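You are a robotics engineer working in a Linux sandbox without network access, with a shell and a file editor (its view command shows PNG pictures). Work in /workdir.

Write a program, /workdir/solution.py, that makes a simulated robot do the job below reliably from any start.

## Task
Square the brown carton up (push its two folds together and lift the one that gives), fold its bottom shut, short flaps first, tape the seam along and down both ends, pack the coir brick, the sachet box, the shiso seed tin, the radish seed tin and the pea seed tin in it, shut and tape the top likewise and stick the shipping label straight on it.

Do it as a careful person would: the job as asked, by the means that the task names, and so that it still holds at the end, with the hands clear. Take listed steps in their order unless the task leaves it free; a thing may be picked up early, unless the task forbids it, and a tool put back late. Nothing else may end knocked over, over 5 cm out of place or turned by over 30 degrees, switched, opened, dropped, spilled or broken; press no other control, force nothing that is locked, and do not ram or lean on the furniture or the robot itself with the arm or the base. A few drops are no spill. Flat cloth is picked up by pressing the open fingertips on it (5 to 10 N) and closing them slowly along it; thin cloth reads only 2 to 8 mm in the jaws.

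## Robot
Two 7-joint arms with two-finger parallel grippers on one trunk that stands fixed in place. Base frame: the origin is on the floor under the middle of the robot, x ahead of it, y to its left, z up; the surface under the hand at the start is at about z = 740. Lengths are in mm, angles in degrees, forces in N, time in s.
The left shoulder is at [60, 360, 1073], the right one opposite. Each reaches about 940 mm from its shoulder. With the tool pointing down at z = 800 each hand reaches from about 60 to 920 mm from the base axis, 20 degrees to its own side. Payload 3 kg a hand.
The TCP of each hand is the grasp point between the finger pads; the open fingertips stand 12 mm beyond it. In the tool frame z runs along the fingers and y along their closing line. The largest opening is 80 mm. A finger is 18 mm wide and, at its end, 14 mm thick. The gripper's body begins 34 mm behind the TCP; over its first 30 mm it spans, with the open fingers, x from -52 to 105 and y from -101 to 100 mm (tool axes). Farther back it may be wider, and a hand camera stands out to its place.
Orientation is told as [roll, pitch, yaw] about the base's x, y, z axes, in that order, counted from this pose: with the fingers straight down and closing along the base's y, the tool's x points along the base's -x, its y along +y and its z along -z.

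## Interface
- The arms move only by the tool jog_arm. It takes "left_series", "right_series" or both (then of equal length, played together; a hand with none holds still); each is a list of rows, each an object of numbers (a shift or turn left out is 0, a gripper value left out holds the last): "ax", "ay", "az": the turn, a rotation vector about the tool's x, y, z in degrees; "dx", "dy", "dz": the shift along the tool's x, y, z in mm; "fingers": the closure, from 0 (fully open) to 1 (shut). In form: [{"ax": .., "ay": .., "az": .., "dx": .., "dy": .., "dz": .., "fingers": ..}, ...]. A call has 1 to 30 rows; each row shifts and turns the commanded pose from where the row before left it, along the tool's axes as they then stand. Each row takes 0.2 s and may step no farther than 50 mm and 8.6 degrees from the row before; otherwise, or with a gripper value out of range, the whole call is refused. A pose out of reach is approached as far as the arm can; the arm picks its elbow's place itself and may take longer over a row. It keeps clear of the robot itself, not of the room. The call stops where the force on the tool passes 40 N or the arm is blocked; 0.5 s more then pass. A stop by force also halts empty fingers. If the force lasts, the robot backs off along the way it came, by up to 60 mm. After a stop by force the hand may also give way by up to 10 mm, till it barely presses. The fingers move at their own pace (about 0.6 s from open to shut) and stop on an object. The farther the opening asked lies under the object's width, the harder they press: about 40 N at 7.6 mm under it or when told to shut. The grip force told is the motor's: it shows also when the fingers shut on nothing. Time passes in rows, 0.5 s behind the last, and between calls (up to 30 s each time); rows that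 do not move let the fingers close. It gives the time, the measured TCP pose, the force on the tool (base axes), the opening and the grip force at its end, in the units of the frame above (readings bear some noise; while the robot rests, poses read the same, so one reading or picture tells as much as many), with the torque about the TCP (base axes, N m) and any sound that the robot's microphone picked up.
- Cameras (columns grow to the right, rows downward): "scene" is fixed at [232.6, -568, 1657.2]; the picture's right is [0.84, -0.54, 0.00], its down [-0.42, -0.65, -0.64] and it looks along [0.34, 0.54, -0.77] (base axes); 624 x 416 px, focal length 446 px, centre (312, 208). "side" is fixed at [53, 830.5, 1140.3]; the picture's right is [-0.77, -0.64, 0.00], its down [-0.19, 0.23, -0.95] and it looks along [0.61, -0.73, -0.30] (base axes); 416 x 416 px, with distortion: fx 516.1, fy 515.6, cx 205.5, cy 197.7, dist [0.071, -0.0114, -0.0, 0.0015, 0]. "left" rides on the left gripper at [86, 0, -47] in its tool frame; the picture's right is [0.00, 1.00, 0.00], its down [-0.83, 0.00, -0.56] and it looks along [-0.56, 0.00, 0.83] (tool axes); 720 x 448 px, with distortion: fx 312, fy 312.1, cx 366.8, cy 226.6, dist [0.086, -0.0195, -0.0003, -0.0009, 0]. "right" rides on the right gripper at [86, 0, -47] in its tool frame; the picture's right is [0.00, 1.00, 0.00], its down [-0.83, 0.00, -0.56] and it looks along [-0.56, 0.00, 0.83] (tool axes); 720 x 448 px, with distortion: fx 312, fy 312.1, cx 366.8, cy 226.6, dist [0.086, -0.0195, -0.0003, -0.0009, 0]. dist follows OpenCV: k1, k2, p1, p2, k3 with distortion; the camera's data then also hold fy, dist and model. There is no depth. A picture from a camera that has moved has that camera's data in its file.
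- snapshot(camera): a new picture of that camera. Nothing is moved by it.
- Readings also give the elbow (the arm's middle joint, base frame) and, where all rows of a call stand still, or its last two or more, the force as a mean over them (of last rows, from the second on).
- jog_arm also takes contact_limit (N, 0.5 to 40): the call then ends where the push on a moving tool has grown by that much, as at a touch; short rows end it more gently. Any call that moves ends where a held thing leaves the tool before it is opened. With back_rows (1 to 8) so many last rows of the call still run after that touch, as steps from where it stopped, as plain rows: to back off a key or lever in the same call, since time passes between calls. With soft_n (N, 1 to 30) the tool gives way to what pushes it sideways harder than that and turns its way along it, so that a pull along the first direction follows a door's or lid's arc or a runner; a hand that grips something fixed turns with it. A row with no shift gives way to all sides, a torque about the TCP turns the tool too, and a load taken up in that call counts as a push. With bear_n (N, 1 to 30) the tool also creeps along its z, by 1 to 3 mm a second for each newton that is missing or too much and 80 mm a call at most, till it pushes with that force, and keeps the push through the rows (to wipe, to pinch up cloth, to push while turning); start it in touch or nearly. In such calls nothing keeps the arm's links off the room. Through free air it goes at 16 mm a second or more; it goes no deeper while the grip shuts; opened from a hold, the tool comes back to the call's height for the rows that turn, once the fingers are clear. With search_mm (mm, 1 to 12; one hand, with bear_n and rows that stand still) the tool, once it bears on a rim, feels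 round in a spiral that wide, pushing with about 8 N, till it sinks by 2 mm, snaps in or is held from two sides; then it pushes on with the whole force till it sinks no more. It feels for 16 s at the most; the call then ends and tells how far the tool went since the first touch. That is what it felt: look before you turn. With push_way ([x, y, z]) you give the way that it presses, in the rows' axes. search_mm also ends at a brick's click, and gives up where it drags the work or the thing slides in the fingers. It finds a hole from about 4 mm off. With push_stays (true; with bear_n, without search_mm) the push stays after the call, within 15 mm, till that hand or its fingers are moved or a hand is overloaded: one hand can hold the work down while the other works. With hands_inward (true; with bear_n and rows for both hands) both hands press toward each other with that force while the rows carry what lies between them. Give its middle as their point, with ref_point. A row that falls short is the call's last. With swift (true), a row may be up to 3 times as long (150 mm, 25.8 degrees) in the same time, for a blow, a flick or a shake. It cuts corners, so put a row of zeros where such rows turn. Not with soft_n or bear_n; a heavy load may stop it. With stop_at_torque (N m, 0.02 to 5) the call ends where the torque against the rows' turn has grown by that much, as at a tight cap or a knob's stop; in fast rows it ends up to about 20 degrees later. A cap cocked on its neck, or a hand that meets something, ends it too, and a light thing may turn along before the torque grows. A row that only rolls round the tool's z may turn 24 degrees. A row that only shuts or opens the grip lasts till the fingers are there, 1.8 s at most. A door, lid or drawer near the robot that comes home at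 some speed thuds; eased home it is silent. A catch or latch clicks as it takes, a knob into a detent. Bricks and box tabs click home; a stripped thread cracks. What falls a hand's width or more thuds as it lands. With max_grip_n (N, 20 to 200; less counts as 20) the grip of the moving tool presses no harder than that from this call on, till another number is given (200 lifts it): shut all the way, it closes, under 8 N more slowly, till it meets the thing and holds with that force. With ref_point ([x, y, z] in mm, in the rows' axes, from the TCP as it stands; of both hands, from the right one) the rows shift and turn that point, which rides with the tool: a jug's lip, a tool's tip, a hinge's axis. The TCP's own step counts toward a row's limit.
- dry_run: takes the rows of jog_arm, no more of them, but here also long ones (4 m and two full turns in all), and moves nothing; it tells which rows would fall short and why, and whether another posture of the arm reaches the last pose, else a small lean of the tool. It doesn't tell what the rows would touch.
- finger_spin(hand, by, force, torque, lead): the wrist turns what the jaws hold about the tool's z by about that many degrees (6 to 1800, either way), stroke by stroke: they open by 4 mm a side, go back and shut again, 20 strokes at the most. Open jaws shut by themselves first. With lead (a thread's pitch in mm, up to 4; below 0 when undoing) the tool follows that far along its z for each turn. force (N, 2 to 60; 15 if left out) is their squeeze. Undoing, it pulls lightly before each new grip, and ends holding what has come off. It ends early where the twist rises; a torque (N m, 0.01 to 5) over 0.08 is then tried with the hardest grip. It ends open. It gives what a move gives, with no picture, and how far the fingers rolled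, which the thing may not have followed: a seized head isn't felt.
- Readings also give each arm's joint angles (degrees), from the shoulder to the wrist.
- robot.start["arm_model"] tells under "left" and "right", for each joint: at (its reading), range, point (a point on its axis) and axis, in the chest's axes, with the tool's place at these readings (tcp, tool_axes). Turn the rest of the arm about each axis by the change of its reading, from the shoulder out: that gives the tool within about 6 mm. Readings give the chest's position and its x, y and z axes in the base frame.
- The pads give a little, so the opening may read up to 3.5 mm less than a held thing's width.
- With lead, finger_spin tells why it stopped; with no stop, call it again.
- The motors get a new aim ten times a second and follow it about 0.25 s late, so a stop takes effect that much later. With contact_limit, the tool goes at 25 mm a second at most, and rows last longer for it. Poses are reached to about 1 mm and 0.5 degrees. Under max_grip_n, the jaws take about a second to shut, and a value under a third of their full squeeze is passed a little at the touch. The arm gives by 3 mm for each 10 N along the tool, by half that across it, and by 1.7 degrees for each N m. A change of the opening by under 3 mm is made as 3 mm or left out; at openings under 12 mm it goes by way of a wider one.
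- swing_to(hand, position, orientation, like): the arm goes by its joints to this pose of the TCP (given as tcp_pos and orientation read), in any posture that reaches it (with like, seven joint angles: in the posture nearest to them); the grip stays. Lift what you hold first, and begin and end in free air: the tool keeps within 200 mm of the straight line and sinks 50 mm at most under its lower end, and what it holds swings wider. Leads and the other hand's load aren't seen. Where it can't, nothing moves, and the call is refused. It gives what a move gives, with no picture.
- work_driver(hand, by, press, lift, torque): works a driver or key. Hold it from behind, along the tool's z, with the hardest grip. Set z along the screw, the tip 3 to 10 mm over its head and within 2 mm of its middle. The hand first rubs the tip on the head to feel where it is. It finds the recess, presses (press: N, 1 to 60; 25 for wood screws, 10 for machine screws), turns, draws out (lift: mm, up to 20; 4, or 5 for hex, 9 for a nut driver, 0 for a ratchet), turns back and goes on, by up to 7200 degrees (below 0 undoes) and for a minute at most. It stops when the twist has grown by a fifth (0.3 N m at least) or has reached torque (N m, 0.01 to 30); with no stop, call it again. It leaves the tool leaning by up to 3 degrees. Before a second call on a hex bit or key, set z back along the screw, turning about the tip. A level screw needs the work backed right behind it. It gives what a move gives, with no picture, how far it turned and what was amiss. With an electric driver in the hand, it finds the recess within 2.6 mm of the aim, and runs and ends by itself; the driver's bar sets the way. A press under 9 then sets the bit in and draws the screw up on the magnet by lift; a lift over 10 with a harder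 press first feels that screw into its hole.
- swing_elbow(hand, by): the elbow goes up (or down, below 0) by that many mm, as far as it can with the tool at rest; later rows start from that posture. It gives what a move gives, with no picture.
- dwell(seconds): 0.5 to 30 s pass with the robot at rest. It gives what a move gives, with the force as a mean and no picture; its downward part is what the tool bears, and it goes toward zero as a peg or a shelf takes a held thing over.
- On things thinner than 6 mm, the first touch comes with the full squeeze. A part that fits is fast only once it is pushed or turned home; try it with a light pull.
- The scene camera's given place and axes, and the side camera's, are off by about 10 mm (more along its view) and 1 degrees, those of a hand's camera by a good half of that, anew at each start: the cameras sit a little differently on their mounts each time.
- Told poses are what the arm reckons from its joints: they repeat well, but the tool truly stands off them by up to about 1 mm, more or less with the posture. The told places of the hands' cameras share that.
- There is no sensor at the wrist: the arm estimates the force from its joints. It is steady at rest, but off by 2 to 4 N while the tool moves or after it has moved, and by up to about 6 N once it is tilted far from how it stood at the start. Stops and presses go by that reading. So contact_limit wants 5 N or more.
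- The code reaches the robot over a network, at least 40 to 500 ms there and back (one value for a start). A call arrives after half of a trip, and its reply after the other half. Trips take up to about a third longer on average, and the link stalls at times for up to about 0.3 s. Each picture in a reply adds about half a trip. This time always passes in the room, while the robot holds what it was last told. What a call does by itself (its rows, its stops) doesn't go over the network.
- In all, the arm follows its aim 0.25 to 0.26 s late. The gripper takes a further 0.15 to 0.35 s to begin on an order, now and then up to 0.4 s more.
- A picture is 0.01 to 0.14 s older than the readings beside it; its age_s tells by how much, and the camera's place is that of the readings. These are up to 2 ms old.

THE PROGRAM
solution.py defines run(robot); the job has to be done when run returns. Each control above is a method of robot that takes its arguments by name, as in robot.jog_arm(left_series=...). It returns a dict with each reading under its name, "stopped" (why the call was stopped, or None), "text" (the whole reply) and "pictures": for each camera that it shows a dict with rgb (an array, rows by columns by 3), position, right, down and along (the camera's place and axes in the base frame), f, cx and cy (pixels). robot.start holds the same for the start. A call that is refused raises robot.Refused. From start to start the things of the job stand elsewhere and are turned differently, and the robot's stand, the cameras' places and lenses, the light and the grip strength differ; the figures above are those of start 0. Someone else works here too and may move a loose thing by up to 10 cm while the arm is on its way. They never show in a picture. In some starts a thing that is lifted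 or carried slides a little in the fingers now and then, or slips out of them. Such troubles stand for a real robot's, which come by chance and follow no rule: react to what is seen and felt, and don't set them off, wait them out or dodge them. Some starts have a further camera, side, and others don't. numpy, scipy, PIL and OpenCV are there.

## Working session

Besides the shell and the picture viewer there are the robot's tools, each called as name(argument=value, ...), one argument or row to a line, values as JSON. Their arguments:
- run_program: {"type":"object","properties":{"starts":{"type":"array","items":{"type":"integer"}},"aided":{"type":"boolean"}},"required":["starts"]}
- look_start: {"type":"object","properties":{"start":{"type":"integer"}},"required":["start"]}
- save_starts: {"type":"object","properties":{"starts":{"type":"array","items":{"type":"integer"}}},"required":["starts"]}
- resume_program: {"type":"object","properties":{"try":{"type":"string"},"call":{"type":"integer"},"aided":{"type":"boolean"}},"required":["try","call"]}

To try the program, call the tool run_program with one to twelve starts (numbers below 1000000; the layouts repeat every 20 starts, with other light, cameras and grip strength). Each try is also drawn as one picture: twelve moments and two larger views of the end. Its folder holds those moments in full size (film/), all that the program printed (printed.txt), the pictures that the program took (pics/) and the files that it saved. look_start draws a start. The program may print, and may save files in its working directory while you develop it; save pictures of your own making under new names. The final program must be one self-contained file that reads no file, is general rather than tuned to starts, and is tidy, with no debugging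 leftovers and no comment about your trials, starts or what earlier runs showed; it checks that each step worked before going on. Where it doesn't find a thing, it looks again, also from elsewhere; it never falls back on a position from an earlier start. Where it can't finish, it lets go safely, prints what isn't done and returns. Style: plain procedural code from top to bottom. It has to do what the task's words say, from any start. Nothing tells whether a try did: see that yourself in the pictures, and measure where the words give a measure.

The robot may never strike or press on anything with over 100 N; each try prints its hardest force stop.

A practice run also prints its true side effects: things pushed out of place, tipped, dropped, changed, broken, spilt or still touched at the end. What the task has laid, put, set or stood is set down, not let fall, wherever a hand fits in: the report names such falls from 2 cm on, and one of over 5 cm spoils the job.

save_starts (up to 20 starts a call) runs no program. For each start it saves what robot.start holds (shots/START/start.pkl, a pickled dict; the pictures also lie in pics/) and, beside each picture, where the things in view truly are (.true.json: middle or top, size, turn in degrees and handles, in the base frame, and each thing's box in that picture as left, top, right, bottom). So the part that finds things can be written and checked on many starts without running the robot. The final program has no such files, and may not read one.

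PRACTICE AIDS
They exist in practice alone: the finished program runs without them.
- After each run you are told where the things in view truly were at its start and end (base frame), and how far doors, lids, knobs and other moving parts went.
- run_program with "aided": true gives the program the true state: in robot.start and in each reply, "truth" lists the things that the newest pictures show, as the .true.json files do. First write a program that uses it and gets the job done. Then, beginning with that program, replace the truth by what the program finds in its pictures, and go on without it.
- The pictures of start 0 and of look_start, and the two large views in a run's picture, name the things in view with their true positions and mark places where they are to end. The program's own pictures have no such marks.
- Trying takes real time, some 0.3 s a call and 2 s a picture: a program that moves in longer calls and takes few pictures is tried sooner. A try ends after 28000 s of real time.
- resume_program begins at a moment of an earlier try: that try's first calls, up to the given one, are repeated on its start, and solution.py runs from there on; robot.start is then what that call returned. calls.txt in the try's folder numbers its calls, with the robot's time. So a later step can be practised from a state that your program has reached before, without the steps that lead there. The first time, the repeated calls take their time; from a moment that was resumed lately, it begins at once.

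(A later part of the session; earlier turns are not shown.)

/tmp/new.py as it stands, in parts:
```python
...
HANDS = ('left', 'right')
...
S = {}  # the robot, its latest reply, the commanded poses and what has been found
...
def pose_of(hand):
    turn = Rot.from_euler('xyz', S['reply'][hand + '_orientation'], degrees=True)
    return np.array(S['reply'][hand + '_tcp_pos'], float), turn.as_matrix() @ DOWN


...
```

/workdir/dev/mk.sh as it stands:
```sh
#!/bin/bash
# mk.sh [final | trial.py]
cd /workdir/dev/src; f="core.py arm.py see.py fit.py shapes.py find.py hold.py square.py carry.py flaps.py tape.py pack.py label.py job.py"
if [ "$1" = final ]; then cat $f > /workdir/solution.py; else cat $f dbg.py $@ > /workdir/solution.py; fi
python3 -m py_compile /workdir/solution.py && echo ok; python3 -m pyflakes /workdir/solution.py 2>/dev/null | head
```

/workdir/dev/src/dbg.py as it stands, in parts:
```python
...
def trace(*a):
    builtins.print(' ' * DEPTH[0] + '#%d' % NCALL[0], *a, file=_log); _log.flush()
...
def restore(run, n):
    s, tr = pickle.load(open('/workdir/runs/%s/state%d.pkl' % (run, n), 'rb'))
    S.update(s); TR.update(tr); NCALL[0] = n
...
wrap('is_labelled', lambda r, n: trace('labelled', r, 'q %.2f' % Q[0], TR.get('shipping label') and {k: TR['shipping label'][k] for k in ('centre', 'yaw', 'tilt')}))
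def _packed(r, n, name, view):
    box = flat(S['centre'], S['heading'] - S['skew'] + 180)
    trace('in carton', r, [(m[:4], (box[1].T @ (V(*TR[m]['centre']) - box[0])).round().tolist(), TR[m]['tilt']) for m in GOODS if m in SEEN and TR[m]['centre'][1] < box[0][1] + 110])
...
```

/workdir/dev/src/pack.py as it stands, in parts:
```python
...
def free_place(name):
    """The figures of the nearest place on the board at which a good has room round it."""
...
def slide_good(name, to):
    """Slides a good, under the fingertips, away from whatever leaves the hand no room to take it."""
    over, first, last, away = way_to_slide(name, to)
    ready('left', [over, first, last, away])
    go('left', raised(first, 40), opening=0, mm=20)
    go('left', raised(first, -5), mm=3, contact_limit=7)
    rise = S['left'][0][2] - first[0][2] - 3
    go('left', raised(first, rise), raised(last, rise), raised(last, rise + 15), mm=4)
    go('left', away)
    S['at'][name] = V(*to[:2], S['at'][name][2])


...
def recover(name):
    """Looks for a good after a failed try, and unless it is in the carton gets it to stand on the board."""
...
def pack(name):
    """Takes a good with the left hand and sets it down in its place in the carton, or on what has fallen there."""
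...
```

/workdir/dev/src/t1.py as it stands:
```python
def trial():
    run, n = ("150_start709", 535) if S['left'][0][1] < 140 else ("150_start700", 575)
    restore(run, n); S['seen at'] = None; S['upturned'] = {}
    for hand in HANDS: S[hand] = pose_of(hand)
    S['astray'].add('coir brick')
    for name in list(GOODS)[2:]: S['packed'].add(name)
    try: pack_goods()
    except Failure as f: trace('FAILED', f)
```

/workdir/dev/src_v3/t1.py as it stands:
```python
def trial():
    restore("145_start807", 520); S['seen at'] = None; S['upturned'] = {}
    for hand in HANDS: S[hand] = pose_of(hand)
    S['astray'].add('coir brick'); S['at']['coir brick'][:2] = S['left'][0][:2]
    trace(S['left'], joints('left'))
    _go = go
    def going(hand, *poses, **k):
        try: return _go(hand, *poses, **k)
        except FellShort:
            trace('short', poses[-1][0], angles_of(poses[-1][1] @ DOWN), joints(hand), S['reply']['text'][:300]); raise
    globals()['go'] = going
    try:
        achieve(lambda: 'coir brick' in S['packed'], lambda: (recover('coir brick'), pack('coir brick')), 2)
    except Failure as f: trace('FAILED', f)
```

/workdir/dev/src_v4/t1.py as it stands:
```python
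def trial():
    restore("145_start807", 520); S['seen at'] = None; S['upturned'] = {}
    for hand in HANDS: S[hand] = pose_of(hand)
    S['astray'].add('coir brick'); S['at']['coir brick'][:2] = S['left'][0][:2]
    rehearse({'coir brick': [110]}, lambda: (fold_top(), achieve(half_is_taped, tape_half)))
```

```bash
cd /workdir; cut -c1-220 runs/152_start700/log.txt | tail -20; echo ------; cut -c1-220 runs/153_start709/log.txt | tail -20
```

```text
#575 recover coir brick t=989
 #582 carton upright [548.1 -14.5 -47.2  -1.9 -63.8 -66.  -71.2 -69.2] true [493.0, -68.0, 792.0] 132.0/90 baT=-65 frT=-67 leT=-72 riT=-72
#586 CRASH     if any(shows_in_carton(name, view, least) for view in look_round({'left': S['centre']}, viewpoints)['left']):
       ~~~^^^^^^^^^^^^^^^^^^^^^^^^^^^^^^^^^^^^^^^^^^^^^^^^^^^^^^^^^^^^^^^^^^^^^^^^^^^^^^^^^^^^^^^^^^^^^^^^^^^^^^
  File "solution.py", line 1753, in <genexpr>
    if any(shows_in_carton(name, view, least) for view in look_round({'left': S['centre']}, viewpoints)['left']):
           ~~~~~~~~~~~~~~~^^^^^^^^^^^^^^^^^^^
  File "solution.py", line 2041, in wrapper
    if after: after(r, n, *a, **k)
              ~~~~~^^^^^^^^^^^^^^^
TypeError: _packed() takes 4 positional arguments but 5 were given

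#586 END t=1002 cpu 0
------
#535 recover coir brick t=920
 #542 carton upright [ 537.  -109.3  -47.    -0.4  -64.5  -67.4  -72.3  -71.6] true [480.0, -163.0, 792.0] 133.0/90 baT=-66 frT=-68 leT=-72 riT=-72
#546 CRASH     if any(shows_in_carton(name, view, least) for view in look_round({'left': S['centre']}, viewpoints)['left']):
       ~~~^^^^^^^^^^^^^^^^^^^^^^^^^^^^^^^^^^^^^^^^^^^^^^^^^^^^^^^^^^^^^^^^^^^^^^^^^^^^^^^^^^^^^^^^^^^^^^^^^^^^^^
  File "solution.py", line 1753, in <genexpr>
    if any(shows_in_carton(name, view, least) for view in look_round({'left': S['centre']}, viewpoints)['left']):
           ~~~~~~~~~~~~~~~^^^^^^^^^^^^^^^^^^^
  File "solution.py", line 2041, in wrapper
    if after: after(r, n, *a, **k)
              ~~~~~^^^^^^^^^^^^^^^
TypeError: _packed() takes 4 positional arguments but 5 were given

#546 END t=933 cpu 0
```

```bash
cd /workdir/dev; sed -i "s/^def _packed(r, n, name, view):/def _packed(r, n, name, view, *a):/" src/dbg.py; ./mk.sh t1.py
```

```text
ok
```

resume_program(
  try="150_start709",
  call=535,
  aided=true,
)

```text
start 709: the program ran to its end; ended at 2228 s after 874 calls; force stops 0; side effects: none; picture: runs/154_start709/film.png
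truly, at the start (base frame, mm): brown carton middle [460.0, -45.0, 742.0], turned -90.0 degrees; coir brick middle [443.0, 349.0, 763.0], turned 25.0 degrees; brown carton inside top [415.0, -45.0, 818.0], turned -90.0 degrees; sachet box middle [496.0, 220.0, 761.0], turned 18.0 degrees; shiso seed tin middle [591.0, 235.0, 766.0], turned 14.0 degrees; radish seed tin middle [556.0, 320.0, 766.0], turned 24.0 degrees; pea seed tin middle [521.0, 406.0, 766.0], turned 34.0 degrees; shipping label middle [522.0, -550.0, 815.0], turned -90.0 degrees; brown carton back top flap middle [549.0, -195.0, 751.0], turned to 0.0 degrees (shut 90.0, open 0.0); brown carton back wall middle [460.0, -195.0, 751.0], turned to 178.0 degrees (shut 90.0, open 0.0); brown carton front top flap middle [549.0, -45.0, 742.0], turned to 0.0 degrees (shut 90.0, open 0.0); brown carton left top flap middle [545.0, -10.0, 748.0], turned to 0.0 degrees (shut 90.0, open 0.0); brown carton left wall middle [460.0, -10.0, 748.0], turned to 2.0 degrees (shut 90.0, open 0.0); brown carton right wall middle [460.0, -230.0, 744.0], turned to 2.0 degrees (shut 90.0, open 0.0); brown carton back bottom flap middle [371.0, -195.0, 751.0], turned to 0.0 degrees (shut 90.0, open 0.0); picking board middle [512.0, 302.0, 743.0], turned 22.0 degrees
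truly, at the end (base frame, mm): brown carton middle [483.0, -174.0, 792.0], turned 134.0 degrees; coir brick middle [588.0, 237.0, 803.0], turned -158.0 degrees; brown carton inside top [539.0, -120.0, 748.0], turned 134.0 degrees; sachet box middle [496.0, 220.0, 761.0], turned 18.0 degrees; shiso seed tin middle [591.0, 235.0, 766.0], turned 14.0 degrees; radish seed tin middle [556.0, 320.0, 766.0], turned 24.0 degrees; pea seed tin middle [521.0, 405.0, 766.0], turned 34.0 degrees; shipping label middle [522.0, -550.0, 815.0], turned -90.0 degrees; brown carton back top flap middle [617.0, -41.0, 859.0], turned to -65.8 degrees (shut 90.0, open 0.0); brown carton left top flap middle [641.0, -226.0, 851.0], turned to -71.3 degrees (shut 90.0, open 0.0); brown carton front top flap middle [458.0, -198.0, 858.0], turned to -67.4 degrees (shut 90.0, open 0.0); brown carton back wall middle [592.0, -65.0, 792.0], turned to 91.1 degrees (shut 90.0, open 0.0); brown carton left wall middle [615.0, -200.0, 792.0], turned to 88.9 degrees (shut 90.0, open 0.0); brown carton right top flap middle [435.0, -13.0, 852.0], turned to -70.7 degrees (shut 90.0, open 0.0); brown carton left bottom flap middle [588.0, -173.0, 746.0], turned to 89.8 degrees (shut 90.0, open 0.0); brown carton right wall middle [460.0, -39.0, 792.0], turned to 88.9 degrees (shut 90.0, open 0.0)
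truly, parts that move: brown carton back top flap turns from 90 (shut) to 0 (open) degrees: 0 at the start, -65.9 to 0 on the way, -65.8 at the end; brown carton back wall turns from 90 (shut) to 0 (open) degrees: 178 at the start, 91.1 to 178 on the way, 91.1 at the end; brown carton front top flap turns from 90 (shut) to 0 (open) degrees: 0 at the start, -67.5 to 0 on the way, -67.4 at the end; brown carton left top flap turns from 90 (shut) to 0 (open) degrees: 0 at the start, -71.5 to 0 on the way, -71.3 at the end; brown carton left wall turns from 90 (shut) to 0 (open) degrees: 2 at the start, 2 to 88.9 on the way, 88.9 at the end; brown carton right wall turns from 90 (shut) to 0 (open) degrees: 2 at the start, 2 to 88.9 on the way, 88.9 at the end; brown carton back bottom flap turns from 90 (shut) to 0 (open) degrees: 0 at the start, 0 to 90 on the way, 90 at the end; brown carton right top flap turns from 90 (shut) to 0 (open) degrees: -72.1 at the start, -72.1 to -70.7 on the way, -70.7 at the end
```

resume_program(
  try="150_start700",
  call=575,
  aided=true,
)

```text
start 700: the program ran to its end; ended at 1240 s after 165 calls; force stops 0; side effects: none; picture: runs/155_start700/film.png
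truly, at the start (base frame, mm): brown carton middle [589.0, 55.0, 742.0], turned -93.0 degrees; coir brick middle [550.0, 404.0, 763.0], turned 35.0 degrees; brown carton inside top [545.0, 57.0, 818.0], turned -93.0 degrees; sachet box middle [625.0, 286.0, 761.0], turned 28.0 degrees; shiso seed tin middle [716.0, 318.0, 766.0], turned 24.0 degrees; radish seed tin middle [667.0, 395.0, 766.0], turned 34.0 degrees; pea seed tin middle [617.0, 473.0, 766.0], turned 44.0 degrees; shipping label middle [639.0, -456.0, 815.0], turned -101.0 degrees; brown carton back bottom flap middle [492.0, -89.0, 751.0], turned to 0.0 degrees (shut 90.0, open 0.0); brown carton right bottom flap middle [493.0, -125.0, 744.0], turned to -0.0 degrees (shut 90.0, open 0.0); brown carton back wall middle [580.0, -95.0, 751.0], turned to 178.0 degrees (shut 90.0, open 0.0); brown carton right wall middle [578.0, -130.0, 744.0], turned to 2.0 degrees (shut 90.0, open 0.0); picking board middle [626.0, 370.0, 743.0], turned 32.0 degrees; red tape gun middle [574.0, -287.0, 769.0], turned 9.0 degrees; brown carton back top flap middle [669.0, -100.0, 751.0], turned to 0.0 degrees (shut 90.0, open 0.0); brown carton front bottom flap middle [501.0, 60.0, 742.0], turned to 0.0 degrees (shut 90.0, open 0.0)
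truly, at the end (base frame, mm): brown carton middle [486.0, -40.0, 792.0], turned 131.0 degrees; coir brick middle [509.0, 14.0, 763.0], turned 133.0 degrees; brown carton inside top [543.0, 11.0, 748.0], turned 131.0 degrees; sachet box middle [540.0, -32.0, 762.0], turned -46.0 degrees; shiso seed tin middle [716.0, 318.0, 766.0], turned 24.0 degrees; radish seed tin middle [667.0, 396.0, 766.0], turned 35.0 degrees; pea seed tin middle [617.0, 473.0, 766.0], turned 45.0 degrees; shipping label middle [639.0, -456.0, 815.0], turned -101.0 degrees; brown carton front top flap middle [459.0, -63.0, 858.0], turned to -66.6 degrees (shut 90.0, open 0.0); brown carton left top flap middle [640.0, -97.0, 851.0], turned to -72.1 degrees (shut 90.0, open 0.0); brown carton back top flap middle [623.0, 89.0, 859.0], turned to -65.5 degrees (shut 90.0, open 0.0); brown carton left wall middle [615.0, -71.0, 792.0], turned to 87.5 degrees (shut 90.0, open 0.0); brown carton back wall middle [597.0, 66.0, 792.0], turned to 92.5 degrees (shut 90.0, open 0.0); brown carton right top flap middle [442.0, 123.0, 851.0], turned to -72.3 degrees (shut 90.0, open 0.0); brown carton front bottom flap middle [514.0, -15.0, 742.0], turned to 90.1 degrees (shut 90.0, open 0.0); brown carton left bottom flap middle [589.0, -43.0, 746.0], turned to 89.8 degrees (shut 90.0, open 0.0)
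truly, parts that move: brown carton back bottom flap turns from 90 (shut) to 0 (open) degrees: 0 at the start, 0 to 90 on the way, 90 at the end; brown carton right bottom flap turns from 90 (shut) to 0 (open) degrees: -0 at the start, -0 to 89.8 on the way, 89.8 at the end; brown carton back wall turns from 90 (shut) to 0 (open) degrees: 178 at the start, 92.5 to 178 on the way, 92.5 at the end; brown carton right wall turns from 90 (shut) to 0 (open) degrees: 2 at the start, 2 to 87.5 on the way, 87.5 at the end; brown carton back top flap turns from 90 (shut) to 0 (open) degrees: 0 at the start, -77.8 to 0 on the way, -65.5 at the end; brown carton front bottom flap turns from 90 (shut) to 0 (open) degrees: 0 at the start, 0 to 90.1 on the way, 90.1 at the end; brown carton right top flap turns from 90 (shut) to 0 (open) degrees: -72.4 at the start, -72.4 to -72.3 on the way, -72.3 at the end; brown carton front top flap turns from 90 (shut) to 0 (open) degrees: -67.1 at the start, -67.1 to -66.6 on the way, -66.6 at the end
```

```bash
cd /workdir; for d in runs/154_* runs/155_*; do echo == $d; grep -v "close look\|carton upright" $d/log.txt | cut -c1-210 | head -40; done
```

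```text
== runs/154_start709
#535 recover coir brick t=920
 #546 in carton False []
 #559 stray upright [463.  150.6  29. ] q 0.34 true {'centre': [462.0, 150.0, 762.0], 'yaw': -152.0, 'tilt': 171} local [-240.8  122.8    0. ]
 #559 fetch coir brick t=953
  #559 grip [ -0.  -0. -61.] [ -0.  -0. -68.] clear -5 18
  #565 ["stopped in row 10 (left hand): the force on the tool changed by as much as was asked; the commanded pose now lies on the row's line, as far along as the tool go"]
  #566 slide_good coir brick t=972
   #571 ["stopped in row 12 (left hand): the force on the tool changed by as much as was asked; the commanded pose now lies on the row's line, as far along as the tool go"]
 #592 stray upright [448.9 128.5  17.7] q 0.43 true {'centre': [448.0, 129.0, 760.0], 'yaw': -160.0, 'tilt': 173} local [-239.8  108.4    0. ]
 #592 fetch coir brick t=1010
  #592 grip [  0. -13. -72.] [  0. -13. -68.] clear 17 18
  #609 ["stopped in row 4 (left hand): the force on the tool changed by as much as was asked; the commanded pose now lies on the row's line, as far along as the tool got"]
 #652 stray None [593.1 238.4  22.5] q 0.22 true {'centre': [588.0, 237.0, 803.0], 'yaw': -158.0, 'tilt': 180} local [-217.8  288.3    0. ]
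 #653 tight left -99/13
 #664 ['left hand out of reach, approached as far as the arm can: row 8 (row 8: the arm is stretched; short by 4.0 mm and 5.0 degrees)']
 #665 in carton False []
 #665 in carton False []
 #665 in carton False []
 #665 in carton False []
 #665 in carton False []
 #665 TROUBLE the coir brick has fallen out of sight [('recover', 1769)] L [ 589.4 -127.1  969.4] [-1.5 -1.6  0.1] R [ 519.3 -348.7 1075. ] [-1.2 -1.7 -1.1]
#666 let_go t=1124
 #667 ['left hand out of reach, approached as far as the arm can: row 1 (row 1: the arm is stretched; short by 10.0 mm and 0.0 degrees)']
 #668 ['left hand out of reach, approached as far as the arm can: row 2 (row 2: the arm is stretched; short by 8.0 mm and 0.0 degrees)']
#668 recover coir brick t=1127
 #682 in carton False []
 #721 stray None [593.1 238.4  22.5] q 0.20 true {'centre': [588.0, 237.0, 803.0], 'yaw': -158.0, 'tilt': 180} local [-217.8  288.1    0. ]
 #722 tight left -99/13
 #733 ['left hand out of reach, approached as far as the arm can: row 8 (row 8: the arm is stretched; short by 5.0 mm and 6.0 degrees)']
 #734 in carton False []
 #734 in carton False []
 #734 in carton False []
 #734 in carton False []
 #734 in carton False []
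 #734 TROUBLE the coir brick has fallen out of sight [('recover', 1769)] L [ 587.4 -128.3  972.2] [ 0.1 -1.9  0.8] R [ 518.9 -348.8 1075. ] [-1.7 -2.1 -1.1]
#735 let_go t=1226
 #736 ['left hand out of reach, approached as far as the arm can: row 1 (row 1: the arm is stretched; short by 10.0 mm and 0.0 degrees)']
#737 recover coir brick t=1230
 #752 in carton False []
 #789 stray None [593.1 238.4  22.5] q 0.20 true {'centre': [588.0, 237.0, 803.0], 'yaw': -158.0, 'tilt': 180} local [-217.7  287.8    0. ]
== runs/155_start700
#575 recover coir brick t=989
 #586 in carton False []
 #599 stray upright [533.7 201.   84. ] q 0.33 true {'centre': [533.0, 202.0, 757.0], 'yaw': 84.0, 'tilt': 0} local [-167.8  135.8    0. ]
 #599 fetch coir brick t=1020
  #599 grip [-0. -0. -6.] [ -0.  -0. -57.] clear -20 54
  #607 ["stopped in row 5 (left hand): the force on the tool changed by as much as was asked; the commanded pose now lies on the row's line, as far along as the tool got"]
  #608 slide_good coir brick t=1042
   #613 ["stopped in row 13 (left hand): the force on the tool changed by as much as was asked; the commanded pose now lies on the row's line, as far along as the tool go"]
 #635 stray upright [528.7 265.9  55.2] q 0.44 true {'centre': [528.0, 267.0, 757.0], 'yaw': 55.0, 'tilt': 0} local [-202.9  156.9    0. ]
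 #635 fetch coir brick t=1083
  #635 grip [  0. -26. -35.] [ -0. -26. -57.] clear 12 48
 #673 stray upright [549.1 379.9  32.8] q 0.26 true {'centre': [548.0, 381.0, 763.0], 'yaw': 33.0, 'tilt': 0} local [-274.6  247.3    0. ]
#673 pack coir brick t=1139
 #685 found coir brick q 1.25 [549.1 379.4  32.8] err [ 1.1 -1.6 -0.2]
 #704 in carton True [('coir', [24.0, 24.0, 763.0], 5)]
#704 pack sachet box t=1185
 #721 found sachet box q 1.05 [625.3 285.3  28.4] err [ 0.3 -0.7 -0.6]
 #740 in carton True [('coir', [27.0, 23.0, 763.0], 5), ('sach', [-28.0, 32.0, 762.0], 8)]
#740 END t=1240 cpu 17
```

```bash
cd /workdir/dev; cat > src/t1.py <<'EOF'
def trial():
    restore("150_start709", 535); S['seen at'] = None; S['upturned'] = {}
    for hand in HANDS: S[hand] = pose_of(hand)
    try:
        recover('coir brick'); pack('coir brick')
        for name in ('sachet box', 'shiso seed tin'):
            to = free_place(name); trace('to', to, 'from', S['at'][name])
            slide_good(name, to); pack(name)
    except Trouble as f: trace('FAILED', f)
EOF
./mk.sh t1.py
```

```text
ok
```

resume_program(
  try="150_start709",
  call=535,
  aided=true,
)

```text
start 709: the program ran to its end; ended at 1265 s after 225 calls; force stops 0; side effects: none; picture: runs/156_start709/film.png
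truly, at the start (base frame, mm): brown carton middle [460.0, -45.0, 742.0], turned -90.0 degrees; coir brick middle [443.0, 349.0, 763.0], turned 25.0 degrees; brown carton inside top [415.0, -45.0, 818.0], turned -90.0 degrees; sachet box middle [496.0, 220.0, 761.0], turned 18.0 degrees; shiso seed tin middle [591.0, 235.0, 766.0], turned 14.0 degrees; radish seed tin middle [556.0, 320.0, 766.0], turned 24.0 degrees; pea seed tin middle [521.0, 406.0, 766.0], turned 34.0 degrees; shipping label middle [522.0, -550.0, 815.0], turned -90.0 degrees; brown carton back top flap middle [549.0, -195.0, 751.0], turned to 0.0 degrees (shut 90.0, open 0.0); brown carton back wall middle [460.0, -195.0, 751.0], turned to 178.0 degrees (shut 90.0, open 0.0); brown carton front top flap middle [549.0, -45.0, 742.0], turned to 0.0 degrees (shut 90.0, open 0.0); brown carton left top flap middle [545.0, -10.0, 748.0], turned to 0.0 degrees (shut 90.0, open 0.0); brown carton left wall middle [460.0, -10.0, 748.0], turned to 2.0 degrees (shut 90.0, open 0.0); brown carton right wall middle [460.0, -230.0, 744.0], turned to 2.0 degrees (shut 90.0, open 0.0); brown carton back bottom flap middle [371.0, -195.0, 751.0], turned to 0.0 degrees (shut 90.0, open 0.0); picking board middle [512.0, 302.0, 743.0], turned 22.0 degrees
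truly, at the end (base frame, mm): brown carton middle [482.0, -168.0, 792.0], turned 134.0 degrees; coir brick middle [504.0, -115.0, 763.0], turned -45.0 degrees; brown carton inside top [538.0, -115.0, 748.0], turned 134.0 degrees; sachet box middle [536.0, -159.0, 762.0], turned -45.0 degrees; shiso seed tin middle [587.0, -98.0, 766.0], turned -33.0 degrees; radish seed tin middle [556.0, 320.0, 766.0], turned 24.0 degrees; pea seed tin middle [521.0, 405.0, 766.0], turned 34.0 degrees; shipping label middle [522.0, -550.0, 815.0], turned -90.0 degrees; brown carton back top flap middle [616.0, -35.0, 859.0], turned to -65.7 degrees (shut 90.0, open 0.0); brown carton back wall middle [591.0, -59.0, 792.0], turned to 91.1 degrees (shut 90.0, open 0.0); brown carton left top flap middle [640.0, -220.0, 851.0], turned to -71.2 degrees (shut 90.0, open 0.0); brown carton front top flap middle [457.0, -192.0, 858.0], turned to -67.3 degrees (shut 90.0, open 0.0); brown carton left wall middle [615.0, -194.0, 792.0], turned to 88.9 degrees (shut 90.0, open 0.0); brown carton right top flap middle [434.0, -8.0, 852.0], turned to -69.7 degrees (shut 90.0, open 0.0); brown carton right wall middle [459.0, -33.0, 792.0], turned to 88.9 degrees (shut 90.0, open 0.0); brown carton back bottom flap middle [564.0, -86.0, 742.0], turned to 90.0 degrees (shut 90.0, open 0.0)
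truly, parts that move: brown carton back top flap turns from 90 (shut) to 0 (open) degrees: 0 at the start, -65.9 to 0 on the way, -65.7 at the end; brown carton back wall turns from 90 (shut) to 0 (open) degrees: 178 at the start, 91.1 to 178 on the way, 91.1 at the end; brown carton front top flap turns from 90 (shut) to 0 (open) degrees: 0 at the start, -67.5 to 0 on the way, -67.3 at the end; brown carton left top flap turns from 90 (shut) to 0 (open) degrees: 0 at the start, -71.5 to 0 on the way, -71.2 at the end; brown carton left wall turns from 90 (shut) to 0 (open) degrees: 2 at the start, 2 to 88.9 on the way, 88.9 at the end; brown carton right wall turns from 90 (shut) to 0 (open) degrees: 2 at the start, 2 to 88.9 on the way, 88.9 at the end; brown carton back bottom flap turns from 90 (shut) to 0 (open) degrees: 0 at the start, 0 to 90 on the way, 90 at the end; brown carton right top flap turns from 90 (shut) to 0 (open) degrees: -72.1 at the start, -72.1 to -69.7 on the way, -69.7 at the end
```

```bash
cd /workdir; grep -v "close look\|carton upright" runs/156_*/log.txt | cut -c1-190 | head -40
```

```text
#535 recover coir brick t=920
 #546 in carton False []
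 #559 stray upright [463.2 150.8  28.9] q 0.33 true {'centre': [462.0, 150.0, 762.0], 'yaw': -152.0, 'tilt': 171} local [-240.7  123.     0. ]
 #559 fetch coir brick t=951
  #559 grip [ -0.  -0. -61.] [ -0.  -0. -68.] clear -5 21
  #568 ["stopped in row 11 (left hand): the force on the tool changed by as much as was asked; the commanded pose now lies on the row's line, as far along as the tool go"]
  #569 slide_good coir brick t=974
   #574 ["stopped in row 13 (left hand): the force on the tool changed by as much as was asked; the commanded pose now lies on the row's line, as far along as the tool go"]
 #598 stray upright [455.7 118.6  20.5] q 0.44 true {'centre': [455.0, 119.0, 760.0], 'yaw': -157.0, 'tilt': 173} local [-227.8  105.3    0. ]
 #598 fetch coir brick t=1017
  #598 grip [  0. -13. -69.] [  0. -13. -68.] clear 17 13
 #637 stray upright [440.3 327.5  24.1] q 0.28 true {'centre': [440.0, 327.0, 763.0], 'yaw': -156.0, 'tilt': 180} local [-388.1  240.5    0. ]
#637 pack coir brick t=1075
 #651 found coir brick q 1.25 [440.2 327.5  24.1] err [0.2 0.5 0.1]
 #670 in carton True [('coir', [23.0, 26.0, 763.0], 175)]
#670 to [493.  218.6  22.5] from [496.8 220.1  18.4]
#670 slide_good sachet box t=1124
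 #675 ["stopped in row 15 (left hand): the force on the tool changed by as much as was asked; the commanded pose now lies on the row's line, as far along as the tool go"]
#677 pack sachet box t=1142
 #694 found sachet box q 1.05 [494.8 220.4  18.4] err [0.8 0.4 0.4]
 #713 in carton True [('coir', [28.0, 25.0, 763.0], 175), ('sach', [-28.0, 33.0, 762.0], 8)]
#713 to [556.1 223.1  22.5] from [592.5 236.   -0.7]
#713 slide_good shiso seed tin t=1193
 #721 ["stopped in row 15 (left hand): the force on the tool changed by as much as was asked; the commanded pose now lies on the row's line, as far along as the tool go"]
#723 pack shiso seed tin t=1215
 #735 found shiso seed tin q 0.65 [579.2 230.4  -2.1] err [1.2 1.4 0. ]
 #741 found shiso seed tin q 0.94 [578.5 229.3  -1.4] err [0.5 0.3 0. ]
 #760 in carton True [('coir', [23.0, 22.0, 763.0], 175), ('sach', [-31.0, 30.0, 762.0], 8), ('shis', [-24.0, -49.0, 766.0], 6)]
#760 END t=1265 cpu 20
```

```bash
cd /workdir/dev; sed -i "s/rise = S\['left'\]\[0\]\[2\] - first\[0\]\[2\] - 3/rise = S['left'][0][2] - first[0][2] - 4/" src/pack.py; ./mk.sh final; python3 lint.py; cp /workdir/solution.py final_v5.py; rm -rf src_v5; cp -r src src_v5; diff final_v4.py final_v5.py | grep '^[<>]' | cut -c1-140
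```

```text
ok
unused global run
{'dead ends': 2, 'chest': 1, 'bottom up': 1, 'upright': 2, 'flat': 1, 'label': 1}
undefined set()
1979 lines; longest 135 ; over 140: 0
> LEANS = (-26, -13, 0, 13, 26)  # the leans of the hand at a good on the table
< def shows_in_carton(name, view):
> def shows_in_carton(name, view, least=400):
<     return patch(view, 'white' if name == 'coir brick' else LOOKS[name]['colour'], grid) > 400
>     return patch(view, 'white' if name == 'coir brick' else LOOKS[name]['colour'], grid) > least
<     for pick, heading, lean in grips(name, S['at'][name], (-26, -13, 0, 13, 26), -60):
>     for pick, heading, lean in grips(name, S['at'][name], LEANS, -60):
> def room_on_table(name):
>     """The figures of a place near a good at which the hand has room for it, and to which it can slide past the board."""
>     def merit(to):
>         berth = min(np.linalg.norm(points[points[:, 2] < 800, :2] - to[:2], axis=1).min(), 50)
>         return min(clearance(grips(name, to, LEANS, -60)[0][0], points), 15) + berth + min(off_board(to), off_board(at), 45)
> 
>     at, points = S['at'][name], obstacles(name)
>     places = [at + reach * V(cosd(way), sind(way), 0) for reach in (35, 70) for way in range(0, 360, 30)]
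>     return max((to for to in places if to[0] > min(at[0], S['at']['label'][0] - 230)), key=merit)
> 
> 
> def way_to_slide(name, to):
>     """The clearest way within reach on which shut fingertips come down on a good, take it to a place and leave it."""
>     at, points = S['at'][name], obstacles(name)
>     top, shift = V(*at[:2], ground(*at[:2]) + GOODS[name][1]), V(*(to - at)[:2], 0)
>     presses = [(place(Rz(heading) @ Ry(lean) @ DOWN, V(0, 0, 12), top), lean) for lean in LEANS for heading in range(-90, 46, 15)]
>     for press, _ in sorted(presses, key=lambda press: abs(press[1]) / 3 - min(clearance(press[0], points[points[:, 2] > 800]), 30)):
>         back = -150 * press[1][:, 2]
>         way = [shifted(press, back), press, shifted(press, shift), shifted(press, shift + back)]
>         if can_follow('left', way):
>             return way
>     raise Trouble('the %s lies out of reach' % name)
> 
> 
> def slide_good(name, to):
>     """Slides a good, under the fingertips, away from whatever leaves the hand no room to take it."""
>     over, first, last, away = way_to_slide(name, to)
>     ready('left', [over, first, last, away])
>     go('left', raised(first, 40), opening=0, mm=20)
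>     go('left', raised(first, -5), mm=3, contact_limit=7)
>     rise = S['left'][0][2] - first[0][2] - 4
>     go('left', raised(first, rise), raised(last, rise), raised(last, rise + 15), mm=4)
>     go('left', away)
>     S['at'][name] = V(*to[:2], S['at'][name][2])
> 
> 
<     """Takes a good from the table and sets it down on the board."""
>     """Takes a good from the table and sets it down on the board. Where the hand finds no room, slides it free instead."""
>     if go('left', pick, mm=4, contact_limit=12):
>         go('left', near, clear, high, mm=20)
>         return slide_good(name, room_on_table(name))
< def slide_free(name):
<     """Slides a good, under the fingertips, away from whatever leaves the hand no room to take it."""
<     at, to, points = S['at'][name], free_place(name), obstacles(name)
<     presses = [(V(*at[:2], BOARD_TOP + GOODS[name][1] + 9), Rz(heading) @ DOWN) for heading in range(-90, 46, 15)]
<     first = max(presses, key=lambda pose: clearance(pose, points[points[:, 2] > 800]))
<     last = shifted(first, V(*(to - at)[:2], 0))
<     ready('left', [raised(first, 150), first, last, raised(last, 150)])
<     go('left', raised(first, 25), opening=0, mm=20)
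<     go('left', first, last, raised(last, 15), mm=4)
<     go('left', raised(last, 150))
<     S['at'][name] = V(*to[:2], at[2])
< 
< 
< def has_fallen_in(name, viewpoints):
<     """Looks into the carton for a good, and notes it as packed if it is there."""
<     if any(shows_in_carton(name, view) for view in look_round({'left': S['centre']}, viewpoints)['left']):
> def has_fallen_in(name, viewpoints, least=400):
>     """Looks into the carton for so many square mm of a good, and notes it as packed if it is there."""
>     if any(shows_in_carton(name, view, least) for view in look_round({'left': S['centre']}, viewpoints)['left']):
<             if has_fallen_in(name, VIEWPOINTS):
>             if has_fallen_in(name, VIEWPOINTS, least=130):
<         return slide_free(name)
>         return slide_good(name, free_place(name))
```

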